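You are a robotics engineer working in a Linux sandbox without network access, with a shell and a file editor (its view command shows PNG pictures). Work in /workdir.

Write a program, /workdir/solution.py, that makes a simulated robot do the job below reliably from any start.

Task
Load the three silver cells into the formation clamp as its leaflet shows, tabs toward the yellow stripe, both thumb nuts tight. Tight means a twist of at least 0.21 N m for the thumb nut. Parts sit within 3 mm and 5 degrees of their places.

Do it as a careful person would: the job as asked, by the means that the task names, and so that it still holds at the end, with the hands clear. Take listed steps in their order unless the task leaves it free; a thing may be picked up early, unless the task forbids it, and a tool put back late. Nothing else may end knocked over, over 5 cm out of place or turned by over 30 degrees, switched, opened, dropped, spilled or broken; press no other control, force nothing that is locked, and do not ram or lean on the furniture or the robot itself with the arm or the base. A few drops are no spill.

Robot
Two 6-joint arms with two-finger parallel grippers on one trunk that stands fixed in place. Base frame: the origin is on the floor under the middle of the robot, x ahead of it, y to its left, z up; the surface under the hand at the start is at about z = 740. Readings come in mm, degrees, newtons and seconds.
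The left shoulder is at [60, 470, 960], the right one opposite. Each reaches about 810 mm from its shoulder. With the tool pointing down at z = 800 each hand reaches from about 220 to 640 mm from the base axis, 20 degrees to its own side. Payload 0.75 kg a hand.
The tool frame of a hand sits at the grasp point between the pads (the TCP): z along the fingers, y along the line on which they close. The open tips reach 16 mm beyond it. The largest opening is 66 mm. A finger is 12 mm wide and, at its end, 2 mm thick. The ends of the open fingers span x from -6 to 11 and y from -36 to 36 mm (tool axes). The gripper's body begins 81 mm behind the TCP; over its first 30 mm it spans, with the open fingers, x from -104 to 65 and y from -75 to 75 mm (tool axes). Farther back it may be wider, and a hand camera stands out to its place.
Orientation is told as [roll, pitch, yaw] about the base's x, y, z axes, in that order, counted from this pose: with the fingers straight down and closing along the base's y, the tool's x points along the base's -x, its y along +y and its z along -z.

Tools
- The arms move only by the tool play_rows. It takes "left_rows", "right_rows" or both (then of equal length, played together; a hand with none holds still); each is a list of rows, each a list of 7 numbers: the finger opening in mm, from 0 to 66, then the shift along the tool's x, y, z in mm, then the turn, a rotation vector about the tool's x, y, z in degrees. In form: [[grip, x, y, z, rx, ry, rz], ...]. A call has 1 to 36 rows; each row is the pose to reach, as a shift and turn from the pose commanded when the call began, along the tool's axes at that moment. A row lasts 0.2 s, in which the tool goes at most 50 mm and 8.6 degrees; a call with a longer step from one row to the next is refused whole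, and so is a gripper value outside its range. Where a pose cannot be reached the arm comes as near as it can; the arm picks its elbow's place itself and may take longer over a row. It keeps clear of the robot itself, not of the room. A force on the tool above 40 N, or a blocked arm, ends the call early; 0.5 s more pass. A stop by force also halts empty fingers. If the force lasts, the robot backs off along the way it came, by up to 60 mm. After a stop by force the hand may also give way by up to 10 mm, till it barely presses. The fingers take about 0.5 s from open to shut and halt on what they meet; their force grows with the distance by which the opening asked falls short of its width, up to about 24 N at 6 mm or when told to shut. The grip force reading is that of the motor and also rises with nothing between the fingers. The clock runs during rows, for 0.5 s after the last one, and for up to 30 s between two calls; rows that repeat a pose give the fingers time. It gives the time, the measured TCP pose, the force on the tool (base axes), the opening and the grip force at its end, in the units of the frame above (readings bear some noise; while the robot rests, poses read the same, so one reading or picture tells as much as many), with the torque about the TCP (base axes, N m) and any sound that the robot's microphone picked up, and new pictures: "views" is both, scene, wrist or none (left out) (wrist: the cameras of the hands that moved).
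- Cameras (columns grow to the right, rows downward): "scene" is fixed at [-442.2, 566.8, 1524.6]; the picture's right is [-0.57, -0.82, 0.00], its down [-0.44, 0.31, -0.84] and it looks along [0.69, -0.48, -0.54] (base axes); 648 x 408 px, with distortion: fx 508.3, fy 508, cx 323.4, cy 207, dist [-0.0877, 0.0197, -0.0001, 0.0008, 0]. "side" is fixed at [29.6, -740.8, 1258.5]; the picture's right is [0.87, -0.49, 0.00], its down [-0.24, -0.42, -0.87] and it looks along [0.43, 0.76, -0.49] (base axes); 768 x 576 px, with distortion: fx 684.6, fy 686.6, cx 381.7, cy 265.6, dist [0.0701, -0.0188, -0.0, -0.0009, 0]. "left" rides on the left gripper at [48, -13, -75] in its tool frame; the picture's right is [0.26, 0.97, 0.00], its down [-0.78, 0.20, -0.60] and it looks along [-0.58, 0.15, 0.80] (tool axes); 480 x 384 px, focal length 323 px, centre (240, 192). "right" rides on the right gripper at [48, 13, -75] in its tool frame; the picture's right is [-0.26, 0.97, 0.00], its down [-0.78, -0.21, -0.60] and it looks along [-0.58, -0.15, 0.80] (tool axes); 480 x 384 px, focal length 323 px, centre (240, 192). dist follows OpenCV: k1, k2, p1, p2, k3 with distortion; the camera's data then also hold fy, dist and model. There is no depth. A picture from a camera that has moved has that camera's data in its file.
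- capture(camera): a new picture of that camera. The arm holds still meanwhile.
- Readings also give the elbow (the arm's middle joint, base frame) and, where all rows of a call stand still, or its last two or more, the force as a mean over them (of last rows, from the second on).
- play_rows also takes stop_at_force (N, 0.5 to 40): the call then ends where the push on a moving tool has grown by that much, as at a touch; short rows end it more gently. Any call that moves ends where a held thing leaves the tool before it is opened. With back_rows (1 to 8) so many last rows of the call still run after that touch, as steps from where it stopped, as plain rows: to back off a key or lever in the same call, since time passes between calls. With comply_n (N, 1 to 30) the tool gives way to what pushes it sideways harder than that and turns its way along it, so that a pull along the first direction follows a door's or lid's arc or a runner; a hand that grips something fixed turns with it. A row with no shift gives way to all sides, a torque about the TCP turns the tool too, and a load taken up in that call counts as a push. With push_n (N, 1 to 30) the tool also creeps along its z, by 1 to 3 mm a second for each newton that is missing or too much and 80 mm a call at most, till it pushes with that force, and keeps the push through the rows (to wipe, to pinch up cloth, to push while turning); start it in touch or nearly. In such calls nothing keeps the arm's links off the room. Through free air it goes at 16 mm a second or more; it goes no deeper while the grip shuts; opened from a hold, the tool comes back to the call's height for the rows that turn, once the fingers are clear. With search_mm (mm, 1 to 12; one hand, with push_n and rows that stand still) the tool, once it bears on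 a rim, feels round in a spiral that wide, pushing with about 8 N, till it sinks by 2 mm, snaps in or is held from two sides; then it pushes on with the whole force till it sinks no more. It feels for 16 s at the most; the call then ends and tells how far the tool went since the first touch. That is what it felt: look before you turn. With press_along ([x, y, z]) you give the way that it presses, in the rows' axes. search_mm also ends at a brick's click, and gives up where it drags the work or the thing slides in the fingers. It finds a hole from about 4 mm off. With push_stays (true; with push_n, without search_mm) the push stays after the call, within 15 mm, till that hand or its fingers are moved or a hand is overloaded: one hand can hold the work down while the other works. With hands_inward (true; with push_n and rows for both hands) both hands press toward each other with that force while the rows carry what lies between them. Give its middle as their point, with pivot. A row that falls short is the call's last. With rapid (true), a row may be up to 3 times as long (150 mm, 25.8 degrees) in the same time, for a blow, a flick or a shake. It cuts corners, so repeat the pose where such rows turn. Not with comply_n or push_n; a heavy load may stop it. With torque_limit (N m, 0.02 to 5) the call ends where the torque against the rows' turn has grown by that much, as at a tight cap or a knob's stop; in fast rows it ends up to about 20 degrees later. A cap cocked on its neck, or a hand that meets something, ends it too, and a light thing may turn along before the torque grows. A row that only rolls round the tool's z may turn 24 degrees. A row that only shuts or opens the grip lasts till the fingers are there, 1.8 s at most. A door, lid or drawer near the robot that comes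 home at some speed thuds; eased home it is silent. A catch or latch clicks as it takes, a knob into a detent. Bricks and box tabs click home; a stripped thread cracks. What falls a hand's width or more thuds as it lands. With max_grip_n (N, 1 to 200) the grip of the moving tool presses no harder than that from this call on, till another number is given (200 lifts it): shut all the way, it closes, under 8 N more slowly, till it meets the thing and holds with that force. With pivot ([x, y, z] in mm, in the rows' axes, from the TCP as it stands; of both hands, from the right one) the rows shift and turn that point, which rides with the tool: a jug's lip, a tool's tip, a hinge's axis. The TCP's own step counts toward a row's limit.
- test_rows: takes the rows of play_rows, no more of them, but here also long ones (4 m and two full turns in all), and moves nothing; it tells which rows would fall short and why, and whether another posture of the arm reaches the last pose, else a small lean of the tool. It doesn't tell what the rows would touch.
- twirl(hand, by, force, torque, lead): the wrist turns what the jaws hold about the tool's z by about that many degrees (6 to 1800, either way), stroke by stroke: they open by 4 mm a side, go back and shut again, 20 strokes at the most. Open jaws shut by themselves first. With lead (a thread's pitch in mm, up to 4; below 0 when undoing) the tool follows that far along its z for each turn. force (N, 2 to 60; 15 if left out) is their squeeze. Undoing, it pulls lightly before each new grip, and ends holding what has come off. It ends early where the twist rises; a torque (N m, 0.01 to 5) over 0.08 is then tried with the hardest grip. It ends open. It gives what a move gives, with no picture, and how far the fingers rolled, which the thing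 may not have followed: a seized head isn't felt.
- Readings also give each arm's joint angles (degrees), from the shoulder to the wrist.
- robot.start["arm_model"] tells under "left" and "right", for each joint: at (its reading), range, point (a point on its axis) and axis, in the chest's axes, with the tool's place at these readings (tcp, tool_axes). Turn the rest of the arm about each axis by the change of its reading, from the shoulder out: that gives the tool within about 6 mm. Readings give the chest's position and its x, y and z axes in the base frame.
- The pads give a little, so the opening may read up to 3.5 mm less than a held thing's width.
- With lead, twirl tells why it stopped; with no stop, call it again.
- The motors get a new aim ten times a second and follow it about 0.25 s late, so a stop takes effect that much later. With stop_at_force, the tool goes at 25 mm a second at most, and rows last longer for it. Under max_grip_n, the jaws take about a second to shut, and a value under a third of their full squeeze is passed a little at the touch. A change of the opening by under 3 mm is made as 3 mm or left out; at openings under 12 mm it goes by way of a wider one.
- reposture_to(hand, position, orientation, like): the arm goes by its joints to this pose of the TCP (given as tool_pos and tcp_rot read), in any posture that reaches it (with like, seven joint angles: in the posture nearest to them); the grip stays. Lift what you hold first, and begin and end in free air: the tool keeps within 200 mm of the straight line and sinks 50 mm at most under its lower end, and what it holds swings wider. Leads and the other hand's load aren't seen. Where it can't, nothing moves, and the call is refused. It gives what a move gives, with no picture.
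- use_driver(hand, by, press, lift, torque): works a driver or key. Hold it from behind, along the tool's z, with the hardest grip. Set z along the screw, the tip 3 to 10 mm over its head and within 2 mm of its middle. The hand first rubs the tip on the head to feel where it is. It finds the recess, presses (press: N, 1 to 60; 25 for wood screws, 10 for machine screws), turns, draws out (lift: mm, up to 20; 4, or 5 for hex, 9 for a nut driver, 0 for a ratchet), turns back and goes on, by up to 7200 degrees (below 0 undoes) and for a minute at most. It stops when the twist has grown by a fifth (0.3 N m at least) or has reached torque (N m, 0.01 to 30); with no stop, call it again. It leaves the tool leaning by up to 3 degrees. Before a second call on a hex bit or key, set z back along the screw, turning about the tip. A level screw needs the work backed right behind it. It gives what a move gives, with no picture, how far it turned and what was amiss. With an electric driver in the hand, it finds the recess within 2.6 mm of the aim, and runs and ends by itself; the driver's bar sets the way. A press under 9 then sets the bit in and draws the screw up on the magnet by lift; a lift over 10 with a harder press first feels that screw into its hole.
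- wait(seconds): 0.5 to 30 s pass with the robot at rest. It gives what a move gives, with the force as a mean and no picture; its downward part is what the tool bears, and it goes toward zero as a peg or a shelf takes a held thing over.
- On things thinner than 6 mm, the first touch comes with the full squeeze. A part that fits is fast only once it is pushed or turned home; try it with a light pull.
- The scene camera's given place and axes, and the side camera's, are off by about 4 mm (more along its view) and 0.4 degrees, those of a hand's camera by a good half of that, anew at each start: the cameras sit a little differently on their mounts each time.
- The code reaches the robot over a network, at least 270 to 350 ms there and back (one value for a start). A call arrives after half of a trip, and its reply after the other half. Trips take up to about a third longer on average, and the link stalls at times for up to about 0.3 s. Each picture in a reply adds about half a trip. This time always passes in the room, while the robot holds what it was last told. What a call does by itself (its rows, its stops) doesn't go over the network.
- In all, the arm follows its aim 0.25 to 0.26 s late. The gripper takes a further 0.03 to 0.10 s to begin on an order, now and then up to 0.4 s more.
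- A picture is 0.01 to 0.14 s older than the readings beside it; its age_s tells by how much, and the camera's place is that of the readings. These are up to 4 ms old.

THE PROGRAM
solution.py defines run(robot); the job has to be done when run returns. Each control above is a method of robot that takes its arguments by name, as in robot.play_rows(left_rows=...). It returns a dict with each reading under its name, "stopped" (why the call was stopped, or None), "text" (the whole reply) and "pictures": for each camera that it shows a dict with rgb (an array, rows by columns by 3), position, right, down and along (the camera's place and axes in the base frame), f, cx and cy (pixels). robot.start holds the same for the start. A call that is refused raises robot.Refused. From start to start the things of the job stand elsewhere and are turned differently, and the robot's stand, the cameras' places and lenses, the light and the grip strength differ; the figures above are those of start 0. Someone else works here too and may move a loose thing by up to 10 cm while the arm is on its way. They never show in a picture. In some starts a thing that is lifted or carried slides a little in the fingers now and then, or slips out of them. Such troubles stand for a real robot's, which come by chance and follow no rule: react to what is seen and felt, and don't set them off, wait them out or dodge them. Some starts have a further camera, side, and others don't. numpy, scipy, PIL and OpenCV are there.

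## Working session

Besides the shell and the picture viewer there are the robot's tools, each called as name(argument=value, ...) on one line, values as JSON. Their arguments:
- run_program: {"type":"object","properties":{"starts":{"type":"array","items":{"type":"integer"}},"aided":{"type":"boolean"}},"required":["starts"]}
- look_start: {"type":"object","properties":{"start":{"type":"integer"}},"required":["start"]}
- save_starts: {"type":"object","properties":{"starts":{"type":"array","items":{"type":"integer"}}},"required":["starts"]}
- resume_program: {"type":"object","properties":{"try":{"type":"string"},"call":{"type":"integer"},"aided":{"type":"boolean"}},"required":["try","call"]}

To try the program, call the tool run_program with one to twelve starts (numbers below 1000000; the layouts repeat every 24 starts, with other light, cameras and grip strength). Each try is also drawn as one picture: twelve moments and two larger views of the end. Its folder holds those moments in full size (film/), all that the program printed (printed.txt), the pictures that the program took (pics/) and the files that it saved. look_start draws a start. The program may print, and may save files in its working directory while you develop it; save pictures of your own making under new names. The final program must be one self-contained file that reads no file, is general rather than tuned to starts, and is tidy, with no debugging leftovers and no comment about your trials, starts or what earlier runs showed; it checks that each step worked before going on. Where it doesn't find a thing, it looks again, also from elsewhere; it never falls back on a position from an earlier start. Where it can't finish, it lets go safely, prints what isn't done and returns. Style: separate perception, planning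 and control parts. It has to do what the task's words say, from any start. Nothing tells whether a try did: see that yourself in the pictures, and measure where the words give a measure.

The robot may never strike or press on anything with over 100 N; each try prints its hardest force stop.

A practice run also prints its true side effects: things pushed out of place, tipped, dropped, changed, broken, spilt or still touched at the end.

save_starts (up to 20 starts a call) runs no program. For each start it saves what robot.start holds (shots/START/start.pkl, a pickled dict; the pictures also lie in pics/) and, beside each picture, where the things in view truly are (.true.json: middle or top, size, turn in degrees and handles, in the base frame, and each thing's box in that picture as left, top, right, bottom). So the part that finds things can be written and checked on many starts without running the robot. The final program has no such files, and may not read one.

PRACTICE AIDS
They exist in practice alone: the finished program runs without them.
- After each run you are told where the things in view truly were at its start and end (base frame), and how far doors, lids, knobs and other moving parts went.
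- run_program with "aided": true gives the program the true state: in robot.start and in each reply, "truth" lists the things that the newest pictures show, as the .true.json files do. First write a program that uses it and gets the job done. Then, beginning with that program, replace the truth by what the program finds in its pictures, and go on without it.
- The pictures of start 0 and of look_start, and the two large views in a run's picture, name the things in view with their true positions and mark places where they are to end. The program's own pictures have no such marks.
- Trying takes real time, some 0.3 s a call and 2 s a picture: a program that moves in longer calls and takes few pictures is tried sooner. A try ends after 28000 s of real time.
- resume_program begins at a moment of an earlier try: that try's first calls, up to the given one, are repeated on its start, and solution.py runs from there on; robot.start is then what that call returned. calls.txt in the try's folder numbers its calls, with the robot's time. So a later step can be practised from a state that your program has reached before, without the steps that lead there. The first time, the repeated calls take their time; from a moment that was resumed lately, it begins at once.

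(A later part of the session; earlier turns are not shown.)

```bash
cd /workdir; cat src/g_planner.py src/f_kinematics.py
```

```text
# ======================================================================
# Planning: paths and viewpoints
# ======================================================================

LEAST_SLACK = 7.0
LEAST_ROOM = (8, 2.5, 8, 8, 8, 12)


def hand_skin(opening):
    """Points on the hand, in tool axes."""
    out = [BODY_SKIN]
    for side in (-1, 1):
        corners = finger_corners(opening, side)
        for upper, lower in zip(corners, corners[1:]):
            for share in np.linspace(0, 1, 1 + int((lower[0, 2] - upper[0, 2]) / 5), endpoint=False):
                ring = (lower + share * (upper - lower))[[0, 1, 3, 2]]
                out += [ring, (ring + np.roll(ring, 1, 0)) / 2]
    return np.vstack(out)


BODY_SKIN = surface_points([Prism(rectangle(x0, x1, y0, y1), z0, z1)
                            for (x0, y0, z0), (x1, y1, z1) in HAND_BOXES], 11.0)


def hand_pose(position, yaw, lean=0.0):
    """The tool pointing down, its camera on the -x side at yaw 0, leaning about its closing axis."""
    return pose(position, turn(UP, yaw) @ turn(Y_AXIS, lean) @ FINGERS_DOWN)


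def within_reach(arm, tool):
    """The pose, drawn toward the arm's shoulder as far as it must be."""
    toward = unit((apply(arm.calibration.base(), arm.kinematics.shoulder) - tool[:3, 3]) * (1, 1, 0))
    choices = pose(np.arange(0, 400, 2)[:, None] * toward) @ tool
    return choices[np.argmax(arm.kinematics.slack(arm.calibration.joints_for(choices)) > LEAST_SLACK - 2)]


def sweep(arm, start, goal):
    """Poses from one to another: the wrist goes straight, and the hand turns the way its joints allow."""
    spin = Rotation.from_matrix(goal[:3, :3] @ start[:3, :3].T).as_quat()
    yaw = (np.degrees(2 * np.arctan2(spin[2], spin[3])) + 180) % 360 - 180
    tilt = rotation_vector(turn(UP, -yaw) @ goal[:3, :3] @ start[:3, :3].T)
    shares = np.linspace(0, 1, 25)
    wrists = np.linspace(arm.kinematics.wrist(start), arm.kinematics.wrist(goal), len(shares))
    ways = []
    for way in (yaw, yaw - np.copysign(360, yaw)):
        axes = turn(UP, way * shares) @ rotation(tilt * shares[:, None]) @ start[:3, :3]
        ways.append(pose(wrists + arm.kinematics.hand_length * axes[:, :, 2], axes))
    return min(ways, key=lambda way: np.abs(np.diff(arm.calibration.joints_for(way), axis=0)).sum())


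def path(arm, goal, relief):
    """Joint angles that take the hand, and what it holds, up, over everything, and down to a pose."""
    start, skin = arm.tool, hand_skin(arm.grip if arm.held is None else arm.opening)
    if arm.held is not None:
        skin = np.vstack([skin, apply(arm.hold, SKINS[arm.held.kind][::5])])
    across = sweep(arm, start, goal)
    points = [apply(tool, skin) for tool in across]
    needed = [tool[2, 3] + (relief.under(spots, 14) + 16 - spots[:, 2]).max()
              for tool, spots in zip(across, points)]
    across[:, 2, 3] = np.maximum(across[:, 2, 3], max(needed))
    tools = [*np.linspace(start, across[0], 6)[1:], *across[1:-1], *np.linspace(across[-1], goal, 6)]
    joints = arm.calibration.joints_for(np.array([within_reach(arm, tool) for tool in tools]))
    return np.clip(joints, *(arm.kinematics.limits + (1, -1)).T)


def strain(arm, tools, rise, care=1.0):
    """How awkward poses are for an arm that also has to rise from them; infinite where it can't."""
    cost, (low, high) = 0, arm.kinematics.limits.T
    for height in (0, rise):
        joints = arm.calibration.joints_for(raised(tools, height))
        slack, room = arm.kinematics.slack(joints), np.minimum(joints - low, high - joints)
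        possible = (slack > LEAST_SLACK) & (room > LEAST_ROOM).all(-1) & (joints[..., 4] > 15)
        cost = np.maximum(cost, np.where(possible, (np.maximum(40 - slack, 0) / 16) ** 2, np.inf))
    lean = np.degrees(np.arccos(np.clip(-tools[..., 2, 2], -1, 1)))
    gaze = np.degrees(np.arccos(np.clip(-tools[..., 2, :3] @ arm.calibration.mount[:3, 2], -1, 1)))
    return np.where(lean < 56, care * (cost + (lean / 22) ** 2 + (np.maximum(gaze - 38, 0) / 14) ** 2), np.inf)


def crowding(tools, opening, relief):
    """How close the hand comes to things in each of some poses; infinite where it meets one."""
    skin, costs = hand_skin(opening), [np.zeros(0)]
    margin = np.clip(0.2 * (PINCH[2] - skin[:, 2]) - 4, -4, 5)
    for first in range(0, len(tools), 500):
        some = tools[first:first + 500]
        points = skin @ some[:, :3, :3].transpose(0, 2, 1) + some[:, None, :3, 3]
        meets, grazes = ((points[..., 2] - margin < relief.under(points, radius)) for radius in (2, 6))
        costs.append(np.where(meets.any(1), np.inf, grazes.any(1) + 3.0 * grazes[:, margin > 4].any(1)))
    return np.concatenate(costs)


def viewpoints(arms, point, relief, distance=170):
    """(arm, pose) pairs that show a point, the easiest first and each from another side."""
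    found = []
    for arm in arms:
        for yaw in range(0, 360, 45):
            tools = np.array([hand_pose(point, yaw, lean) for lean in range(-10, 41, 10)])
            tools = tools @ pose(-apply(arm.calibration.mount, (0, -0.15 * distance, distance)))
            costs = strain(arm, tools, 30) + crowding(raised(tools, -20), FULL_OPENING, relief)
            found.append((costs.min(), arm, tools[costs.argmin()]))
    return [(arm, tool) for cost, arm, tool in sorted(found, key=lambda row: row[0]) if cost < np.inf]


def stroke_for(arms, point):
    """The arm, its first pose and the arc for the easiest clockwise strokes about a point."""
    options = []
    for arm, lean in product(arms, range(-28, 29, 2)):
        tools = np.array([hand_pose(point, yaw, lean) @ pose(-PINCH) for yaw in range(0, -360, -15)])
        costs = strain(arm, tools, 20)
        for arc in (45, 60, 90, 120, 150):
            worst = np.max([np.roll(costs, -n) for n in range(arc // 15 + 1)], 0)
            options.append((worst.min() + 200 / arc + abs(lean) * arc / 900, arm, tools[worst.argmin()], arc))
    cost, *stroke = min(options, key=lambda option: option[0])
    return stroke if cost < np.inf else None


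# ======================================================================
# Planning: grasps, and relays where one grasp won't do
# ======================================================================

FINGER_GAP = 7.0
RELAY_COST = 5.0
FIRST_STROKE = 60


@dataclass(frozen=True, eq=False)
class Grasp:
    """An arm with a grip, and the tool's pose in the part's frame."""
    arm: object
    grip: Grip
    tool: np.ndarray


@dataclass
class Move:
    """One hand takes a part to its place or to a relay.

    The hand comes down in the pose approach, in the frame that the part has as source.
    """
    cost: float
    part: Thing
    grasp: Grasp
    source: np.ndarray
    approach: np.ndarray
    opening: float
    destination: np.ndarray
    final: bool


def grasps(arms, kind):
    spec = KINDS[kind]
    leans = range(-104, 105, 8) if kind == "spring" else range(-44, 45, 4)
    return [Grasp(arm, grip, raised(hand_pose(grip.point, grip.yaw + side, lean) @ pose(spec.depth * UP - PINCH),
                                    0 if spec.round else 3 * abs(np.sin(np.radians(lean)))))
            for arm in arms for grip in spec.grips for side in ((0,) if spec.round else (0, 180))
            for lean in leans]


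def skews(kind):
    """(yaw, roll, pitch) by which the hand may be off a grasp, since the part gives way.

    Closing the fingers undoes yaw and roll; a round part undoes pitch when it is set down.
    """
    if KINDS[kind].round:
        return [(yaw, 0, pitch) for yaw in (0, -15, 15, -30, 30) for pitch in (0, -12, 12, -24, 24)
                if kind == "spring" and abs(pitch) < 20 or kind == "nut" and not yaw]
    return [(yaw, roll, 0) for yaw in (0, -8, 8, -16, 16, -24, 24) for roll in (0, -4, 4)]


def skewing(tools, yaw, roll, pitch):
    """The motions that turn hands about their finger tips by a skew."""
    closing, tips = tools[:, :3, 1], tools[:, :3, :3] @ PINCH + tools[:, :3, 3]
    axes = turn(UP, yaw) @ turn(np.cross(UP, closing), roll) @ turn(closing, pitch)
    return pose(tips, axes) @ pose(-tips)


def symmetries(kind):
    """The turns that leave a part looking the same."""
    yaws = np.arange(0, 360, 15 if KINDS[kind].round else 180 if kind == "bar" else 360)
    return pose(axes=turn(UP, yaws))


def pinched(hold, grasp):
    """A part's pose in the tool's frame once the pads have centred it and squared it up."""
    across, point = grasp.tool[:3, 1], apply(hold, grasp.grip.point)
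    axes = swing(hold[:3, :3] @ across, Y_AXIS) @ hold[:3, :3]
    return pose(point * (1, 0, 1) - axes @ grasp.grip.point, axes)


def footprint(kind):
    outline = SHAPES[kind][0].outline
    return np.vstack([np.insert(along_outline(outline * size, 8)[0], 2, 0, 1) for size in (1, 0.5)])


def free_spots(kind, relief):
    """Poses in which a part can lie on the kit board, clear of everything else."""
    spacing, yaws = (35, [0]) if KINDS[kind].round else (14, range(0, 360, 15))
    places = np.mgrid[-165:140:spacing, -295:301:spacing, 0:1].reshape(3, -1).T
    spots = []
    for yaw in yaws:
        points = places[:, None] + footprint(kind) @ turn(UP, yaw).T
        free = relief.under(points, 10).max(1) < 0.5
        borne = (BOARD.depth_at(points) > 3).mean(1) > (0.99 if KINDS[kind].round else 0.8)
        spots.append(pose(places[free & borne], turn(UP, yaw)))
    spots = np.concatenate(spots)
    return spots[np.random.default_rng(0).permutation(len(spots))[:900]]


class Router:
    """Finds the cheapest series of grasps that takes a part to its place.

    Costs are tabled by station (its place, then the free spots) and by grasp, each for the
    best of the part's symmetries.
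    """

    def __init__(self, arms, scene, part, goal):
        self.part, self.kind, self.goal = part, part.kind, goal
        self.here, self.elsewhere = scene.relief(), scene.relief(part)
        self.arms, self.grasps = arms, grasps(arms, part.kind)
        self.tools = np.array([grasp.tool for grasp in self.grasps])
        self.sides = np.array([arms.index(grasp.arm) for grasp in self.grasps])
        self.grip_costs = np.array([grasp.grip.cost for grasp in self.grasps])
        self.openings = np.array([grasp.grip.width + 2 * FINGER_GAP for grasp in self.grasps])
        self.turns = symmetries(part.kind)

    def rate(self, tools, relief=None, rise=45, care=1.0, wider=0.0):
        """Costs of hand poses, whose last index is the grasp's; with a relief, of crowding too."""
        costs = np.full(tools.shape[:-2], np.inf)
        for side, arm in enumerate(self.arms):
            chosen = (self.sides == side) & (tools[..., 2, 2] < -0.5)
            costs[chosen] = strain(arm, tools[chosen], rise, care)
        for opening in set(self.openings) if relief else ():
            chosen = (self.openings == opening) & (costs < 40)
            costs[chosen] += crowding(tools[chosen], min(opening + wider, FULL_OPENING), relief)
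        return np.where(costs < 40, costs, np.inf)

    def hands(self, frame):
        return (frame @ self.turns)[:, None] @ self.tools

    def picks(self, skew):
        """For each grasp with a skew: its cost, the part's pose as taken, the hand's, its opening."""
        yaw, roll, pitch = skew
        sources = self.part.pose @ self.turns
        if self.kind == "spring":
            sources = np.concatenate([sources, sources @ pose(KINDS["spring"].height * UP, turn(X_AXIS, 180))])
        tools, wider = sources[:, None] @ self.tools, 0.3 * abs(yaw)
        motions = skewing(tools.reshape(-1, 4, 4), *skew).reshape(tools.shape)
        costs = self.rate(motions @ tools, self.here, wider=wider)
        best, each = costs.argmin(0), np.arange(len(self.grasps))
        costs, motions = costs[best, each], motions[best, each]
        if yaw:
            swung = np.array([apply(motion @ self.part.pose, thinned(SKINS[self.kind], 300)) for motion in motions])
            costs[(self.elsewhere.under(swung, 2) > swung[..., 2] + 5).any(1)] = np.inf
        costs += self.grip_costs + (abs(yaw) / 4 + abs(roll) + abs(pitch) / 8)
        return costs, sources[best], motions @ tools[best, each], self.openings + wider

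    def onward(self, spots, finish):
        """For each grasp, the cost of going on by way of relays, and the spots on that way."""
        cost, ways = np.full(len(finish), np.inf), [[]] * len(finish)
        for _ in range(3):
            leaving = spots + np.minimum(finish, cost) + self.grip_costs
            via = spots + leaving.min(1, keepdims=True) + RELAY_COST
            ways = [[spot] + ([] if finish[grasp] <= cost[grasp] else ways[grasp])
                    for spot, grasp in ((spot, leaving[spot].argmin()) for spot in via.argmin(0))]
            cost = via.min(0)
        return cost, ways

    def move(self, cost, pick, index, destination, final):
        _, sources, tools, openings = pick
        return Move(cost, self.part, self.grasps[index], sources[index], inverse(sources[index]) @ tools[index],
                    min(openings[index], FULL_OPENING), destination, final)

    def spot_for(self, grasp):
        """The free spot at which a grasp can best set the part down, or None."""
        index = np.flatnonzero((self.sides == self.arms.index(grasp.arm))
                               & (self.tools == grasp.tool).all((1, 2)))[0]
        places = free_spots(self.kind, self.elsewhere)[:300]
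        costs = np.array([self.rate(self.hands(place))[:, index] for place in places])
        for spot in costs.min(1).argsort()[:20]:
            costs = self.rate(self.hands(places[spot]), self.elsewhere)[:, index]
            if costs.min() < np.inf:
                return places[spot] @ self.turns[costs.argmin()]
        return None

    def first_move(self):
        """The first move of the best way, or None where there is no way."""
        ends = self.rate(self.hands(self.goal), self.elsewhere, POST_TOP + 15 - self.goal[2, 3], care=2)
        if self.kind == "nut":
            ends = np.max([np.roll(ends, n, 0) for n in range(FIRST_STROKE // 15 + 1)], 0)
        finish = np.where([grasp.grip.final for grasp in self.grasps], ends.min(0), np.inf)
        options, best = [], None
        for skew in skews(self.kind):
            options.append(self.picks(skew))
            totals = options[-1][0] + finish
            if not skew[2] and totals.min() < (best.cost if best else np.inf):
                index = totals.argmin()
                best = self.move(totals[index], options[-1], index,
                                 self.goal @ self.turns[ends[:, index].argmin()], True)
            if best and best.cost < RELAY_COST + 1:
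                return best
        places = free_spots(self.kind, self.elsewhere)
        spots = np.array([self.rate(self.hands(place)).min(0) for place in places])
        starts, checked = np.array([option[0] for option in options]), {}
        while len(places):
            cost, ways = self.onward(spots, finish)
            option, index = np.unravel_index((starts + cost).argmin(), starts.shape)
            total = starts[option, index] + cost[index]
            if total >= (best.cost if best else np.inf):
                break
            if all(spot in checked for spot in ways[index]):
                spot = ways[index][0]
                return self.move(total, options[option], index, places[spot] @ self.turns[checked[spot][index]], False)
            for spot in ways[index]:
                costs = self.rate(self.hands(places[spot]), self.elsewhere)
                spots[spot], checked[spot] = costs.min(0), costs.argmin(0)
        return best


# ======================================================================
# Planning: the arms' kinematics
# ======================================================================

MOVING_JOINTS = [0, 1, 3, 4, 5, 6]


class Kinematics:
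    """Forward and inverse kinematics of one arm with a spherical wrist (angles in degrees)."""

    def __init__(self, start, side):
        model = start["arm_model"][side]
        chest = pose(start["chest position"], orthonormal(np.array(start["chest axes"]).T))
        self.limits = np.array(model["range"])[MOVING_JOINTS]
        self.points = apply(chest, np.array(model["point"])[MOVING_JOINTS])
        self.axes = unit(np.array(model["axis"])[MOVING_JOINTS]) @ chest[:3, :3].T
        self.home = chest @ pose(model["tcp"], orthonormal(np.array(model["tool_axes"]).T))
        self.home, self.axes, self.points = self.chain(-np.array(model["at"])[MOVING_JOINTS])
        self.shoulder, elbow, wrist = self.points[[1, 2, 4]]
        self.hand_length = np.linalg.norm(self.home[:3, 3] - wrist)
        self.links = np.linalg.norm([elbow - self.shoulder, wrist - elbow], axis=1)
        self.outward = unit(np.cross(self.axes[1], UP))
        self.slopes = [np.arctan2(link @ UP, link @ self.outward)
                       for link in (elbow - self.shoulder, wrist - elbow)]
        roll, bend = self.axes[3], self.axes[4]
        self.wrist_axes = orthonormal(np.array([roll, bend, np.cross(roll, bend)]).T)

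    def chain(self, joints):
        """The tool's pose, and each joint's axis and a point on it."""
        moved, axes, points = np.eye(4), [], []
        for axis, point, spin in zip(self.axes, self.points, turn(self.axes, joints)):
            axes.append(moved[:3, :3] @ axis)
            points.append(apply(moved, point))
            moved = moved @ pose(point - spin @ point, spin)
        return moved @ self.home, np.array(axes), np.array(points)

    def tool(self, joints):
        return self.chain(joints)[0]

    def jacobian(self, joints, offset):
        """Nudge of a frame that rides at that offset from the TCP, for a degree of each joint."""
        tool, axes, points = self.chain(joints)
        return np.radians(np.vstack([np.cross(axes, apply(tool, offset) - points).T, axes.T]))

    def wrist(self, tool):
        return tool[..., :3, 3] - self.hand_length * tool[..., :3, 2]

    def slack(self, joints):
        """How much farther the arm could stretch from these joint angles."""
        bend = np.maximum(np.radians(joints[..., 2]) + self.slopes[0] - self.slopes[1], 0)
        return self.links.sum() * (1 - np.cos(bend / 2))

    def joints(self, tool):
        """Joint angles for poses, elbow up; as stretched as can be where they are too far."""
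        wrist = self.wrist(tool) - self.shoulder
        upper, fore = self.links
        span = np.clip(np.linalg.norm(wrist, axis=-1), 1.0, upper + fore - 1e-3)
        heading = np.arctan2(np.cross(self.outward, wrist) @ self.axes[0], wrist @ self.outward)
        rise = np.arctan2(wrist[..., 2], np.hypot(wrist[..., 0], wrist[..., 1]))
        lift = np.arccos(np.clip((upper ** 2 + span ** 2 - fore ** 2) / (2 * upper * span), -1, 1))
        dip = np.arccos(np.clip((fore ** 2 + span ** 2 - upper ** 2) / (2 * fore * span), -1, 1))
        shoulder, forearm = self.slopes[0] - rise - lift, self.slopes[1] - rise + dip
        undone = (rotation(-forearm[..., None] * self.axes[1])
                  @ rotation(-heading[..., None] * self.axes[0]))
        rest = self.wrist_axes.T @ undone @ tool[..., :3, :3] @ self.home[:3, :3].T @ self.wrist_axes
        sense = np.sign(self.axes[5] @ self.axes[3])
        return np.degrees(np.stack([
            heading, shoulder, forearm - shoulder, np.arctan2(rest[..., 1, 0], -rest[..., 2, 0]),
            np.arccos(np.clip(rest[..., 0, 0], -1, 1)),
            sense * np.arctan2(rest[..., 0, 1], rest[..., 0, 2])], -1))
```

```bash
cd /workdir; cat dev/devlog.py dev/shadow.py dev/t_nut.py dev/exp14.py dev/exp15.py dev/edit.py dev/ov.py; cat src/c_xsearch.py
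```

```text
import pickle as _pickle, time as _time, traceback as _tb
_OUT=open('log.txt','w',buffering=1)
def dlog(*a):
    print('[%d/%d]'%(len(ROBOT.log)-1,ROBOT.npic),*a,file=_OUT)
def fp(T):
    return '(%.1f %.1f %.1f y%.1f t%.1f)'%(*T[:3,3],yaw_of(T),tilt_of(T))
def overlay(view,things,k=2):
    im=cv2.resize(np.ascontiguousarray(view.rgb[:,:,::-1].astype(np.uint8)),None,fx=k,fy=k,interpolation=cv2.INTER_CUBIC)
    eye=view.camera[:3,3]
    for t in things:
        for s in t.solids:
            l,_,_=s.visible_edges(apply(inverse(t.pose),eye)); X=apply(t.pose,l)
            if not len(X): continue
            ok=~hidden(X,eye,things,t)&view.shows(view.project(X))&(apply(inverse(view.camera),X)[:,2]>20)
            for p in view.project(X[ok]): cv2.circle(im,(int((p[0]+.5)*k),int((p[1]+.5)*k)),1,(0,0,255),-1)
        e=t.expected; m=match_edges(view,t,things,2.5); t.expected=e
        if len(m):
            r,b,_=edge_equations(view,t,m); ok=np.abs(r)<1.25*np.hypot(1,MODEL_ERROR*np.linalg.norm(b[:,:3],axis=1))
            for p in view.project(apply(t.pose,m[ok,:3])): cv2.circle(im,(int((p[0]+.5)*k),int((p[1]+.5)*k)),1,(0,255,0),-1)
    return im
class _Logged:
    def __init__(s,r): s._r=r; s.start=r.start; s.Refused=r.Refused; s.log=[('start',{},s._pack(r.start))]; s.npic=0
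    def _pack(s,d):
        d=dict(d); d['pictures']={c:{**p,'rgb':None} for c,p in d.get('pictures',{}).items() if c in('left','right')}; return d
    def __getattr__(s,n):
        def call(**kw):
            try: res=getattr(s._r,n)(**kw)
            except s.Refused as e: s.log.append((n,kw,{'refused':str(e)})); raise
            s.log.append((n,kw,s._pack(res))); s.npic+=n=='capture'
            if res.get('stopped'): dlog('STOPPED',n,res['stopped'])
            ex=[l for l in res.get('text','').split('\n') if not l.startswith(('time_s','left_','right_','chest','left joints','right joints')) and n!='capture']
            if ex: dlog('TEXT',n,' | '.join(ex)[:600])
            return res
        return call
if 'Worker' in globals():
    _observe=Scene.observe
    def _obs(self,arm,picture,*a,**k):
        pred=arm.calibration.true_tool(arm.reading); v=_observe(self,arm,picture,*a,**k); d=difference(arm.tool,pred)
        dlog('look',arm.side[0],'(%.0f %.0f %.0f)'%tuple(apply(arm.tool,PINCH)),'corr %.1f %.1f %.1f'%tuple(d[:3]),' '.join('%s %d/%d'%(t.kind[:3],t.matched,t.expected) for t in self.things if t.expected>15),'|',' '.join(t.kind[:3]+fp(t.pose) for t in self.things[1:] if (t is arm.held or t.placed or t is self.base) and t.matched>25))
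        if SAVE: cv2.imwrite('ov_%03d.jpg'%ROBOT.npic,overlay(self.view(arm,picture,v.camera),self.things),[cv2.IMWRITE_JPEG_QUALITY,85])
        return v
    Scene.observe=_obs
    _discover=Scene.discover
    def _disc(self,*a,**k):
        old=list(self.parts); t=_time.process_time(); r=_discover(self,*a,**k)
        dlog('discover %.1fs'%(_time.process_time()-t),' '.join('%s%s %d/%d'%(p.kind,fp(p.pose),p.matched,p.expected) for p in self.parts if p not in old)); return r
    Scene.discover=_disc
    def _wrap(cls,name,fmt):
        f=getattr(cls,name)
        def g(self,*a,**k):
            n=len(ROBOT.log); r=f(self,*a,**k); dlog(name,fmt(self,r,*a,**k),'(%d calls)'%(len(ROBOT.log)-n)); return r
        setattr(cls,name,g)
    def _err(arm,frame,target):
        d=-difference(target,arm.tool@frame); return '%s %s'%(d[:3].round(1).tolist(),np.degrees(d[3:]).round(1).tolist())
    _wrap(Arm,'align',lambda s,r,fr,t,*a,**k:'%s %s'%(r,_err(s,fr,t)))
    _wrap(Arm,'sink',lambda s,r,fr,t,*a,**k:'%s z=%.1f F=%s'%(_err(s,fr,t),(s.tool@fr)[2,3],s.reply[s.side+'_wrist_force']))
    _wrap(Arm,'feel',lambda s,r,fr,t,*a,**k:'%s z=%.1f F=%s'%(_err(s,fr,t),(s.tool@fr)[2,3],s.reply[s.side+'_wrist_force']))
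    _wrap(Arm,'glide',lambda s,r,g,*a,**k:_err(s,TIPS,g@TIPS))
    _wrap(Worker,'recover',lambda s,r,*a:'!!! recovered')
    _wrap(Arm,'screw',lambda s,r,c,*a,**k:'%s -> %.0f %s tips %s M=%s open %.1f'%(a,*r,((s.tool@TIPS)[:3,3]-c).round(1).tolist(),s.reply[s.side+'_wrist_torque'],s.opening))
    _sf=stroke_for
    def stroke_for(*a):
        r=_sf(*a); dlog('stroke_for',r and (r[0].side,fp(r[1]),r[2])); return r
    _wd=Worker.wind
    def _wind(self,*a): ckpt(self,'wind'); return _wd(self,*a)
    Worker.wind=_wind
    _wrap(Arm,'set_grip',lambda s,r,*a,**k:'%s -> %.1f f=%.1f'%(a,s.opening,s.reply[s.side+'_grip_force']))
    _wrap(Worker,'plan',lambda s,m,*a,**k:'=== %s %s grip%s lean %.0f skew %.0f cost %.1f final %s %s -> %s'%(m.part.kind,m.grasp.arm.side,m.grasp.grip.point,angle_between(m.grasp.tool[:3,2],-UP),gap(m.approach,m.grasp.tool)[1],m.cost,m.final,fp(m.source),fp(m.destination)))
    _fh=Scene.follow_held
    def _held(self,arm,view):
        h=arm.hold; _fh(self,arm,view); d=difference(arm.hold,h); dlog('  held %d/%d change'%(arm.held.matched,arm.held.expected),d[:3].round(1).tolist(),np.degrees(d[3:]).round(1).tolist(),'open %.1f'%arm.opening)
    Scene.follow_held=_held
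    _trim=Arm.trim
    def _tr(self,frame,step,*a,**k):
        b=self.tool@frame; r=_trim(self,frame,step,*a,**k); d=difference(self.tool@frame,b)
        print('[%d] trim'%(len(ROBOT.log)-1),step[:3].round(1).tolist(),np.degrees(step[3:]).round(1).tolist(),'got',d[:3].round(1).tolist(),np.degrees(d[3:]).round(1).tolist(),'at',fp(self.tool@frame),'lead',(self.command-self.joints).round(2).tolist(),self.reply[self.side+'_wrist_force'],file=_FINE); return r
    Arm.trim=_tr
    _FINE=open('fine.txt','w',buffering=1)
    def ckpt(w,tag=''):
        import io
        class P(_pickle.Pickler):
            def persistent_id(s,o):
                if o is ROBOT: return 'robot'
                if isinstance(o,type) and globals().get(o.__name__) is o and o.__module__==Worker.__module__: return o.__name__
        g=w.scene.ground; w.scene.ground=g.astype(np.float16); b=io.BytesIO(); P(b).dump(w); w.scene.ground=g
        import zlib; n=len(ROBOT.log)-1+OFFSET; open('ck_%04d.bin'%n,'wb').write(zlib.compress(b.getvalue())); dlog('CKPT',n,tag)
    def restore(path):
        import io,zlib
        global OFFSET
        class U(_pickle.Unpickler):
            def persistent_load(s,p): return ROBOT if p=='robot' else globals()[p]
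        w=U(io.BytesIO(zlib.decompress(open(path,'rb').read()))).load(); w.scene.ground=w.scene.ground.astype(np.float32); OFFSET=int(path[-8:-4]); globals()['W']=w; return w
    _ds=Worker.do_step
    def _step(self,*a): ckpt(self,a); return _ds(self,*a)
    Worker.do_step=_step
OFFSET=0
def _init(self,*a): Exception.__init__(self,*a); dlog('!!! SETBACK',*a)
Setback.__init__=_init
SAVE=True
_run=run
def run(robot):
    r=_Logged(robot); globals()['ROBOT']=r
    try: _run(r)
    except Exception: dlog(_tb.format_exc()); raise
    finally:
        if type(robot).__name__!='Replay': _pickle.dump(r.log,open('calls.pkl','wb'))
        print('cpu %.0f'%_time.process_time())
"""Feeds a run's logged replies to a restored worker (no decisions)."""
import sys,pickle,glob,io,zlib,numpy as np,cv2
sys.path.insert(0,'/workdir'); np.set_printoptions(suppress=True,linewidth=160,precision=2)
import solution as S
from solution import *
def fp(T): return '(%.1f %.1f %.1f y%.1f t%.1f)'%(*T[:3,3],yaw_of(T),tilt_of(T))
class Run:
    def __init__(s,run):
        s.dir='/workdir/runs/'+run; s.log=pickle.load(open(s.dir+'/calls.pkl','rb'))
        s.pics=[p for p in sorted(glob.glob(s.dir+'/pics/*.png')+glob.glob(s.dir+'/pics/*.jpg')) if not p.split('/')[-1].startswith('000')]
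        s.n={}; k=0
        for i,(n,kw,res) in enumerate(s.log):
            if n=='capture': s.n[i]=k; k+=1
    def picture(s,i):
        side=s.log[i][1]['camera']; p=dict(s.log[i][2]['pictures'][side]); p['rgb']=cv2.imread(s.pics[s.n[i]])[:,:,::-1].copy(); return side,p
    def restore(s,n):
        class U(pickle.Unpickler):
            def persistent_load(u,p): return None if p=='robot' else getattr(S,p)
        w=U(io.BytesIO(zlib.decompress(open(s.dir+'/ck_%04d.bin'%n,'rb').read()))).load(); w.scene.ground=w.scene.ground.astype(np.float32); return w
    def feed(s,w,a,b,after=None):
        for i in range(a+1,b+1):
            n,kw,res=s.log[i]
            if n=='capture':
                side,p=s.picture(i); arm=[x for x in w.arms if x.side==side][0]; v=w.scene.observe(arm,p)
                if after: after(i,arm,v)
            else:
                for arm in w.arms:
                    if arm.side+'_rows' in kw: arm.read(res)
import sys; sys.path.insert(0,'/workdir/dev')
from shadow import *
R=Run('023_start12'); R0=Run('022_start12'); w=R0.restore(377); arm=w.arms[0]; nut=arm.held; arm.held=None; w.scene.parts.remove(nut)
views=[]
R.feed(w,0,160,lambda i,a,v:views.append((i,v,apply(w.scene.base.pose,(0,-70,0)),list(w.scene.things))))
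pickle.dump([(i,v,p) for i,v,p,_ in views],open('/tmp/nutviews.pkl','wb'))
print([fp(t.pose) for t in w.scene.things if t.placed or t.kind=='base'])
ims=[]
for n in (0,10,21):
    i,v,p,_=views[n]; z=99.3-0.4167*n; c=v.project(p*(1,1,0)+(0,0,z+9)); k=4
    im=cv2.resize(v.rgb[:,:,::-1].astype(np.uint8),None,fx=k,fy=k,interpolation=cv2.INTER_CUBIC)
    for r,h in ((15,14),(15,5),(4,14)):
        for q in v.project(np.insert(circle(p[0],p[1],r,48),2,z+h,1)): cv2.circle(im,(int((q[0]+.5)*k),int((q[1]+.5)*k)),1,(0,0,255),-1)
    x,y=int(c[0]*k),int(c[1]*k); ims.append(cv2.copyMakeBorder(im,300,300,300,300,0)[y+20:y+600,x+40:x+560])
cv2.imwrite('pics/m.png',np.hstack(ims))
def run(robot):
    w=restore('/workdir/runs/021_start12/ck_0360.bin')
    w.do_nuts()
    for a in w.arms: w.park(a)
def tr():
    t=ROBOT.log[-1][2].get('truth',[])
    return [(x['centre'],x['yaw'],x.get('tilt')) for x in t if 'thumb' in str(x) and x['centre'][2]>800 or 'spring' in str(x) and x['centre'][1]>-50]
def start_nut(self,move):
    arm,nut=move.grasp.arm,move.part
    ckpt(self,'entered')
    def st(tag): self.watch(arm); dlog('ST',tag,fp(nut.pose),'tips',fp(arm.tool@TIPS),tr(),arm.reply['right_wrist_force'])
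    st('entered')
    for k in range(3):
        arm.screw(nut.pose[:3,3],20,0.25,15); st('turned')
    arm.rise(5,free=False); st('pulled')
    raise SystemExit
Worker.start_nut=start_nut
def run(robot):
    w=restore('/workdir/runs/021_start12/ck_0360.bin')
    try: w.do_nuts()
    except SystemExit: pass
def sub(f,a,b):
    f=f if '/' in f else '/workdir/src/'+f
    s=open(f).read(); assert s.count(a)==1,(f,s.count(a),a); open(f,'w').write(s.replace(a,b))
def between(f,a,b,new):
    """replace from the start of a up to (not including) b (None: end of file)"""
    f=f if '/' in f else '/workdir/src/'+f
    s=open(f).read(); assert s.count(a)==1,(f,s.count(a),a); i=s.index(a); j=len(s) if b is None else s.index(b,i+1); open(f,'w').write(s[:i]+new+s[j:])
import sys,glob,cv2; sys.path.insert(0,'/workdir/dev')
from mont import mont
run,cols,k=sys.argv[1],int(sys.argv[2]),float(sys.argv[3]); ims=[]
for n in sys.argv[4:]:
    im=cv2.resize(cv2.imread('%s/ov_%03d.jpg'%(run,int(n))),None,fx=k,fy=k,interpolation=cv2.INTER_AREA); cv2.putText(im,n,(4,18),0,.6,(0,255,255),2); ims.append(im)
mont(ims,cols,'/workdir/pics/m.png')
# ======================================================================
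# Perception: finding things whose place is not known
# ======================================================================

FLAT = information((12, 12, 0.3), (0.3, 0.3, 20))
ROUGH = information((12, 12, 4), (0.3, 0.3, 20))
ASKEW = information((12, 12, 1.5), (6, 6, 20))


def plan_evidence(views, paint, grid, known):
    """Seen from above, for or against a paint at each grid point: from -1 to 1, 0 if unseen."""
    total, weights = 0, 1e-12
    for view in views:
        pixels = view.project(grid)
        weight = view.shows(pixels) * (sample(view.silhouette(known), pixels) < 0.5)
        weight = weight / np.sum((grid - view.camera[:3, 3]) ** 2, -1)
        total = total + weight * (2 * np.clip(sample(view.paint(paint), pixels), 0, 1) - 1)
        weights = weights + weight
    return (total / weights).astype(np.float32)


def stencil(solid, yaw, grain):
    """A filter that answers 1 to a solid's outline filled with its paint and ringed by others."""
    reach = int((np.linalg.norm(solid.outline, axis=1).max() + 10) / grain)
    offsets = (np.indices((2 * reach + 1,) * 2).transpose(1, 2, 0) - reach) * grain
    depth = solid.depth_at(offsets @ turn(UP, yaw)[:2, :2])
    inside, ring = depth > 0, (depth < -2) & (depth > -10)
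    return ((inside / inside.sum() - ring / ring.sum()) / 2).astype(np.float32)


def best_outline(views, solids, grid, known):
    """The score and flat pose of the best match of some solids' outlines on a grid."""
    grain = grid[1, 0, 0] - grid[0, 0, 0]
    evidence = [plan_evidence(views, solid.paint, grid + solid.high * UP, known) for solid in solids]
    best = (-np.inf, None)
    for yaw in range(0, 360, 5):
        score = np.mean([cv2.filter2D(plan, -1, stencil(solid, yaw, grain), borderType=cv2.BORDER_CONSTANT)
                         for plan, solid in zip(evidence, solids)], 0)
        if score.max() > best[0]:
            best = score.max(), flat_pose(*grid[np.unravel_index(score.argmax(), score.shape)], yaw)
    return best


def overlap(views, thing, known):
    """How well a part's silhouettes and the patches of its paint there cover each other."""
    common = either = 0
    for view in views:
        shape = view.silhouette([thing])
        clear = widened(shape, 4) & ~view.covered & ~view.silhouette(known)
        painted = widened(view.paint(thing.solids[0].paint) > 0.5, 2)
        painted = ~widened(~painted, 2)
        common += (shape & painted & clear).sum()
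        either += ((shape | painted) & clear).sum()
    return common / (either + 30)


def best_fit(views, guesses, known, relief):
    """Of (kind, level pose) guesses, the part that fits the views best, with its score."""
    fitted = []
    for kind, frame in guesses:
        thing = Thing(kind, relief.laid(kind, frame), ROUGH)
        fit_poses(views, [thing], known + [thing], reaches=(12, 6))
        level = thing.pose
        options = [(relief.laid(kind, level), FLAT)]
        tipped = relief.settled(kind, level)
        if gap(tipped, level)[1] > 3:
            options.append((tipped, ASKEW))
        for start, firmness in options:
            thing = Thing(kind, start, firmness)
            thing.firmness = np.linalg.inv(fit_poses(views, [thing], known + [thing], reaches=(6, 4, 2.5))[1])
            fitted.append(((overlap(views, thing, known) + thing.agreement) / 2, thing))
    return max(fitted, key=lambda pair: pair[0])


def find_flat_part(views, kind, known, relief):
    """A carrier, cell, plate or bar that is not among the known things, or None."""
    grid = Relief.grid(0)[50:290, 110:590]
    score, frame = best_outline(views, SHAPES[kind][:1], grid, known)
    if score < 0.3:
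        return None
    score, thing = best_fit(views, [(kind, frame)], known, relief)
    return thing if score > 0.5 else None


def yellow_spots(views, known):
    """Where yellow patches of the size of a spring or nut lie, the most often seen first."""
    spots = []
    for view in views:
        mask = (view.paint("yellow") > 0.5) & ~view.covered & ~widened(view.silhouette(known), 2)
        _, _, stats, middles = cv2.connectedComponentsWithStats(widened(mask, 1).astype(np.uint8))
        points = view.on_plane(middles, 5)
        areas = stats[:, 4] * np.sum((points - view.camera[:3, 3]) ** 2, 1) / view.focal ** 2
        spots += list(points[(areas > 180) & (areas < 1400) & (BOARD.depth_at(points) > -110)
                             & (points[:, 0] < 205)])
    spots, middles = np.reshape(spots, (-1, 3)), []
    while len(spots):
        near = np.linalg.norm(spots[:, None] - spots, axis=2) < 18
        group = near[near.sum(1).argmax()]
        middles.append(spots[group].mean(0))
        spots = spots[~group]
    return middles


def find_round_part(views, spot, kinds, known, relief):
    """The spring or nut, standing or not, that lies at a spot, with its score."""
    attitudes = {"spring": [(0, 0)] + [(yaw, 90) for yaw in range(0, 180, 45)], "nut": [(0, 0), (0, 180)]}
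    guesses = [(kind, flat_pose(*spot, yaw) @ pose(axes=turn(X_AXIS, tilt)) @ pose(-KINDS[kind].middle))
               for kind in kinds for yaw, tilt in attitudes[kind]]
    return best_fit([view for view in views if view.shows(view.project(spot))], guesses, known, relief)


def foreign_heights(views, known):
    """Heights to allow for where no view shows the bare table or something known."""
    grid = Relief.grid(TABLE_LEVEL)
    depth = BOARD.depth_at(grid)
    bare = (depth > -6) | (grid[..., 0] < BOARD.outline[:, 0].min())
    for view in views:
        pixels = view.project(grid)
        seen = view.shows(pixels)
        tint = np.stack([sample(view.red, pixels), sample(view.blue, pixels)], -1)
        rim = seen & (depth < -6) & (depth > -30)
        if rim.sum() > 500:
            bare |= seen & (np.linalg.norm(tint - np.median(tint[rim], 0), axis=-1) < 0.2)
        bare |= seen & (sample(widened(view.silhouette(known), 3), pixels) > 0.5)
    foreign = widened(~widened(bare, 3), 3).astype(np.uint8)
    inward = cv2.distanceTransform(foreign, cv2.DIST_L2, 5) * Relief.GRAIN
    behind = grid[..., 0] > BOARD.outline[:, 0].max() + 50
    return TABLE_LEVEL + np.minimum(1.5 * inward, np.where(behind, 270, 100))
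```

```bash
cd /workdir; cat runs/026_start12/log.txt | cut -c1-330; ls runs/026_start12 runs/026_start12/pics
```

```text
[0/0] CKPT 360 ('nut', 70, 100.0)
[0/0] plan === nut right grip(0, 0, 9.5) lean 12 skew 0 cost 2.7 final True (-38.6 -307.1 -0.6 y150.8 t0.4) -> (0.7 68.6 100.0 y-15.2 t0.0) (0 calls)
[3/1] look r (-34 -305 53) corr 0.0 0.4 1.0 nut 85/86 | 
[4/1] glide [2.2, -0.7, 0.3] [-0.2, -0.3, 0.2] (1 calls)
[5/2] look r (-38 -308 21) corr 0.0 0.5 1.1 nut 84/86 | 
[6/2] align True [0.6, 0.1, 0.4] [-0.4, 0.4, -0.2] (1 calls)
[7/2] glide [-0.1, -2.2, -0.4] [-0.1, 0.1, 0.0] (1 calls)
[10/2] sink [0.5, -1.8, 1.1] [0.5, -0.1, 0.0] z=2.8 F=[-5.7, -3.7, 17.1] (3 calls)
[12/2] set_grip (0, 200) -> 28.5 f=25.5 (1 calls)
[13/2] glide [0.9, 0.5, 3.4] [0.1, -0.7, -0.4] (1 calls)
[14/3]   held 56/59 change [-0.3, -1.1, 0.2] [0.0, -0.2, 0.0] open 28.5
[14/3] look r (-40 -309 34) corr -0.0 -0.1 0.0 nut 56/59 | nut(-40.0 -307.2 28.3 y142.6 t2.1)
[17/4]   held 47/49 change [0.1, -0.1, -0.3] [0.1, 2.7, -0.2] open 28.5
[17/4] look r (-2 68 124) corr 0.2 0.4 0.5 boa 44/45 bas 17/20 pla 15/26 bar 27/33 nut 47/49 | bar(0.5 -0.3 83.4 y-0.3 t0.1) nut(-1.5 66.5 118.3 y-15.0 t3.3)
[18/4] glide [-1.2, 0.9, -3.1] [-0.1, -0.0, 0.5] (1 calls)
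[19/5]   held 45/48 change [0.2, -0.0, -0.3] [-0.1, 0.8, -0.1] open 28.5
[19/5] look r (-2 71 113) corr -0.4 0.1 -0.3 boa 43/43 bar 29/31 nut 45/48 | bar(0.6 0.1 83.4 y-0.3 t0.1) nut(-0.9 69.9 107.8 y-14.7 t0.9)
[21/5] align True [-0.1, 0.9, -1.0] [-0.2, 0.2, -0.0] (2 calls)
[22/5] feel [-0.1, -1.4, 0.6] [-0.7, 0.3, 0.2] z=99.6 F=[0.6, 2.3, 4.0] (1 calls)
[23/6]   held 42/44 change [-0.1, 0.0, 0.1] [0.0, -0.5, -0.2] open 28.5
[23/6] look r (0 70 105) corr 0.3 0.3 0.2 boa 41/43 pla 16/16 bar 21/31 nut 42/44 | nut(1.0 68.5 99.8 y-15.0 t0.3)
[23/6] CKPT 383 entered
[24/7]   held 42/44 change [-0.1, -0.0, 0.1] [0.0, -0.2, -0.1] open 28.5
[24/7] look r (0 70 105) corr 0.1 0.1 0.0 boa 41/43 pla 16/16 bar 27/31 nut 42/44 | bar(0.7 0.2 83.4 y-0.2 t0.0) nut(1.2 68.6 99.8 y-15.0 t0.1)
[24/7] ST entered (1.2 68.6 99.8 y-15.0 t0.1) tips (0.2 69.7 105.3 y75.5 t166.0) [([435.0, -9.0, 820.0], 103.0, 0), ([435.0, -14.0, 858.0], -126.0, 5)] [0.6, 2.3, 4.0]
[25/7] screw (20, 0.25, 15) -> 20 False tips [-0.9, 0.3, 5.6] M=[0.04, -0.17, 0.11] open 28.5 (1 calls)
[26/8]   held 44/46 change [-0.0, -0.0, -0.0] [-0.1, 0.9, -0.2] open 28.5
[26/8] look r (0 69 106) corr 0.2 0.2 0.2 boa 41/41 pla 16/16 bar 35/41 spr 17/18 nut 44/46 | bar(0.8 0.3 83.5 y-0.3 t0.1) nut(1.0 67.9 100.1 y-34.4 t1.1)
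[26/8] ST turned (1.0 67.9 100.1 y-34.4 t1.1) tips (0.5 69.2 105.6 y54.8 t166.1) [([435.0, -9.0, 820.0], 103.0, 0), ([434.0, -14.0, 859.0], -146.0, 4)] [6.2, 6.6, -3.9]
[27/8] screw (20, 0.25, 15) -> 20 False tips [0.3, 1.3, 5.2] M=[0.15, -0.05, 0.07] open 28.5 (1 calls)
[28/9]   held 45/46 change [-0.5, 0.0, 0.7] [0.3, -1.0, -0.1] open 28.5
[28/9] look r (1 69 105) corr 0.1 0.2 0.2 boa 29/29 pla 18/18 bar 36/51 spr 23/23 nut 45/46 | bar(0.9 0.6 83.5 y-0.3 t0.2) nut(2.0 68.4 99.4 y-54.2 t0.4)
[28/9] ST turned (2.0 68.4 99.4 y-54.2 t0.4) tips (1.4 69.4 105.4 y35.6 t166.0) [([435.0, -9.0, 820.0], 103.0, 0), ([433.0, -13.0, 858.0], -166.0, 5)] [-7.7, -10.5, 0.3]
[29/9] screw (20, 0.25, 15) -> 20 False tips [0.2, 0.2, 5.8] M=[-0.04, 0.13, 0.1] open 28.5 (1 calls)
[30/10]   held 45/46 change [-0.1, -0.1, 0.1] [0.2, -0.7, -0.0] open 28.5
[30/10] look r (2 69 105) corr 0.1 0.3 0.1 boa 17/17 pla 25/25 bar 51/63 spr 24/25 nut 45/46 | bar(1.0 0.6 83.3 y-0.3 t0.3) nut(2.7 67.7 99.0 y-74.1 t0.9)
[30/10] ST turned (2.7 67.7 99.0 y-74.1 t0.9) tips (2.3 68.9 105.2 y14.8 t166.3) [([435.0, -9.0, 820.0], 103.0, 0), ([434.0, -12.0, 859.0], 175.0, 4)] [-7.2, -9.2, 0.7]
[31/10] glide [0.4, 1.4, 0.5] [0.2, 0.0, 0.1] (1 calls)
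[32/11]   held 48/49 change [0.1, 0.1, -0.0] [0.6, -0.6, -0.1] open 28.5
[32/11] look r (3 70 111) corr -0.1 0.1 -0.0 pla 23/23 bar 54/67 spr 24/24 nut 48/49 | bar(1.0 0.6 83.2 y-0.2 t0.4) nut(2.9 69.3 104.5 y-74.1 t1.6)
[32/11] ST pulled (2.9 69.3 104.5 y-74.1 t1.6) tips (2.6 70.4 110.7 y16.4 t166.2) [([435.0, -9.0, 820.0], 103.0, 0), ([434.0, -11.0, 864.0], 175.0, 4)] [7.6, 9.1, -3.3]
runs/026_start12:
calls.pkl
calls.txt
ck_0360.bin
ck_0383.bin
film
film.png
fine.txt
log.txt
ov_001.jpg
ov_002.jpg
ov_003.jpg
ov_004.jpg
ov_005.jpg
ov_006.jpg
ov_007.jpg
ov_008.jpg
ov_009.jpg
ov_010.jpg
ov_011.jpg
pics
printed.txt
solution.py

runs/026_start12/pics:
411_right.json
411_right.png
414_right.json
414_right.png
416_right.json
416_right.png
425_right.json
425_right.png
428_right.json
428_right.png
430_right.json
430_right.png
435_right.json
435_right.png
436_right.json
436_right.png
438_right.json
438_right.png
440_right.json
440_right.png
442_right.json
442_right.png
444_right.json
444_right.png
```

```bash
cd /workdir; python3 dev/ov.py runs/026_start12 2 0.9 2 3 5 7
```

```text
(no output)
```

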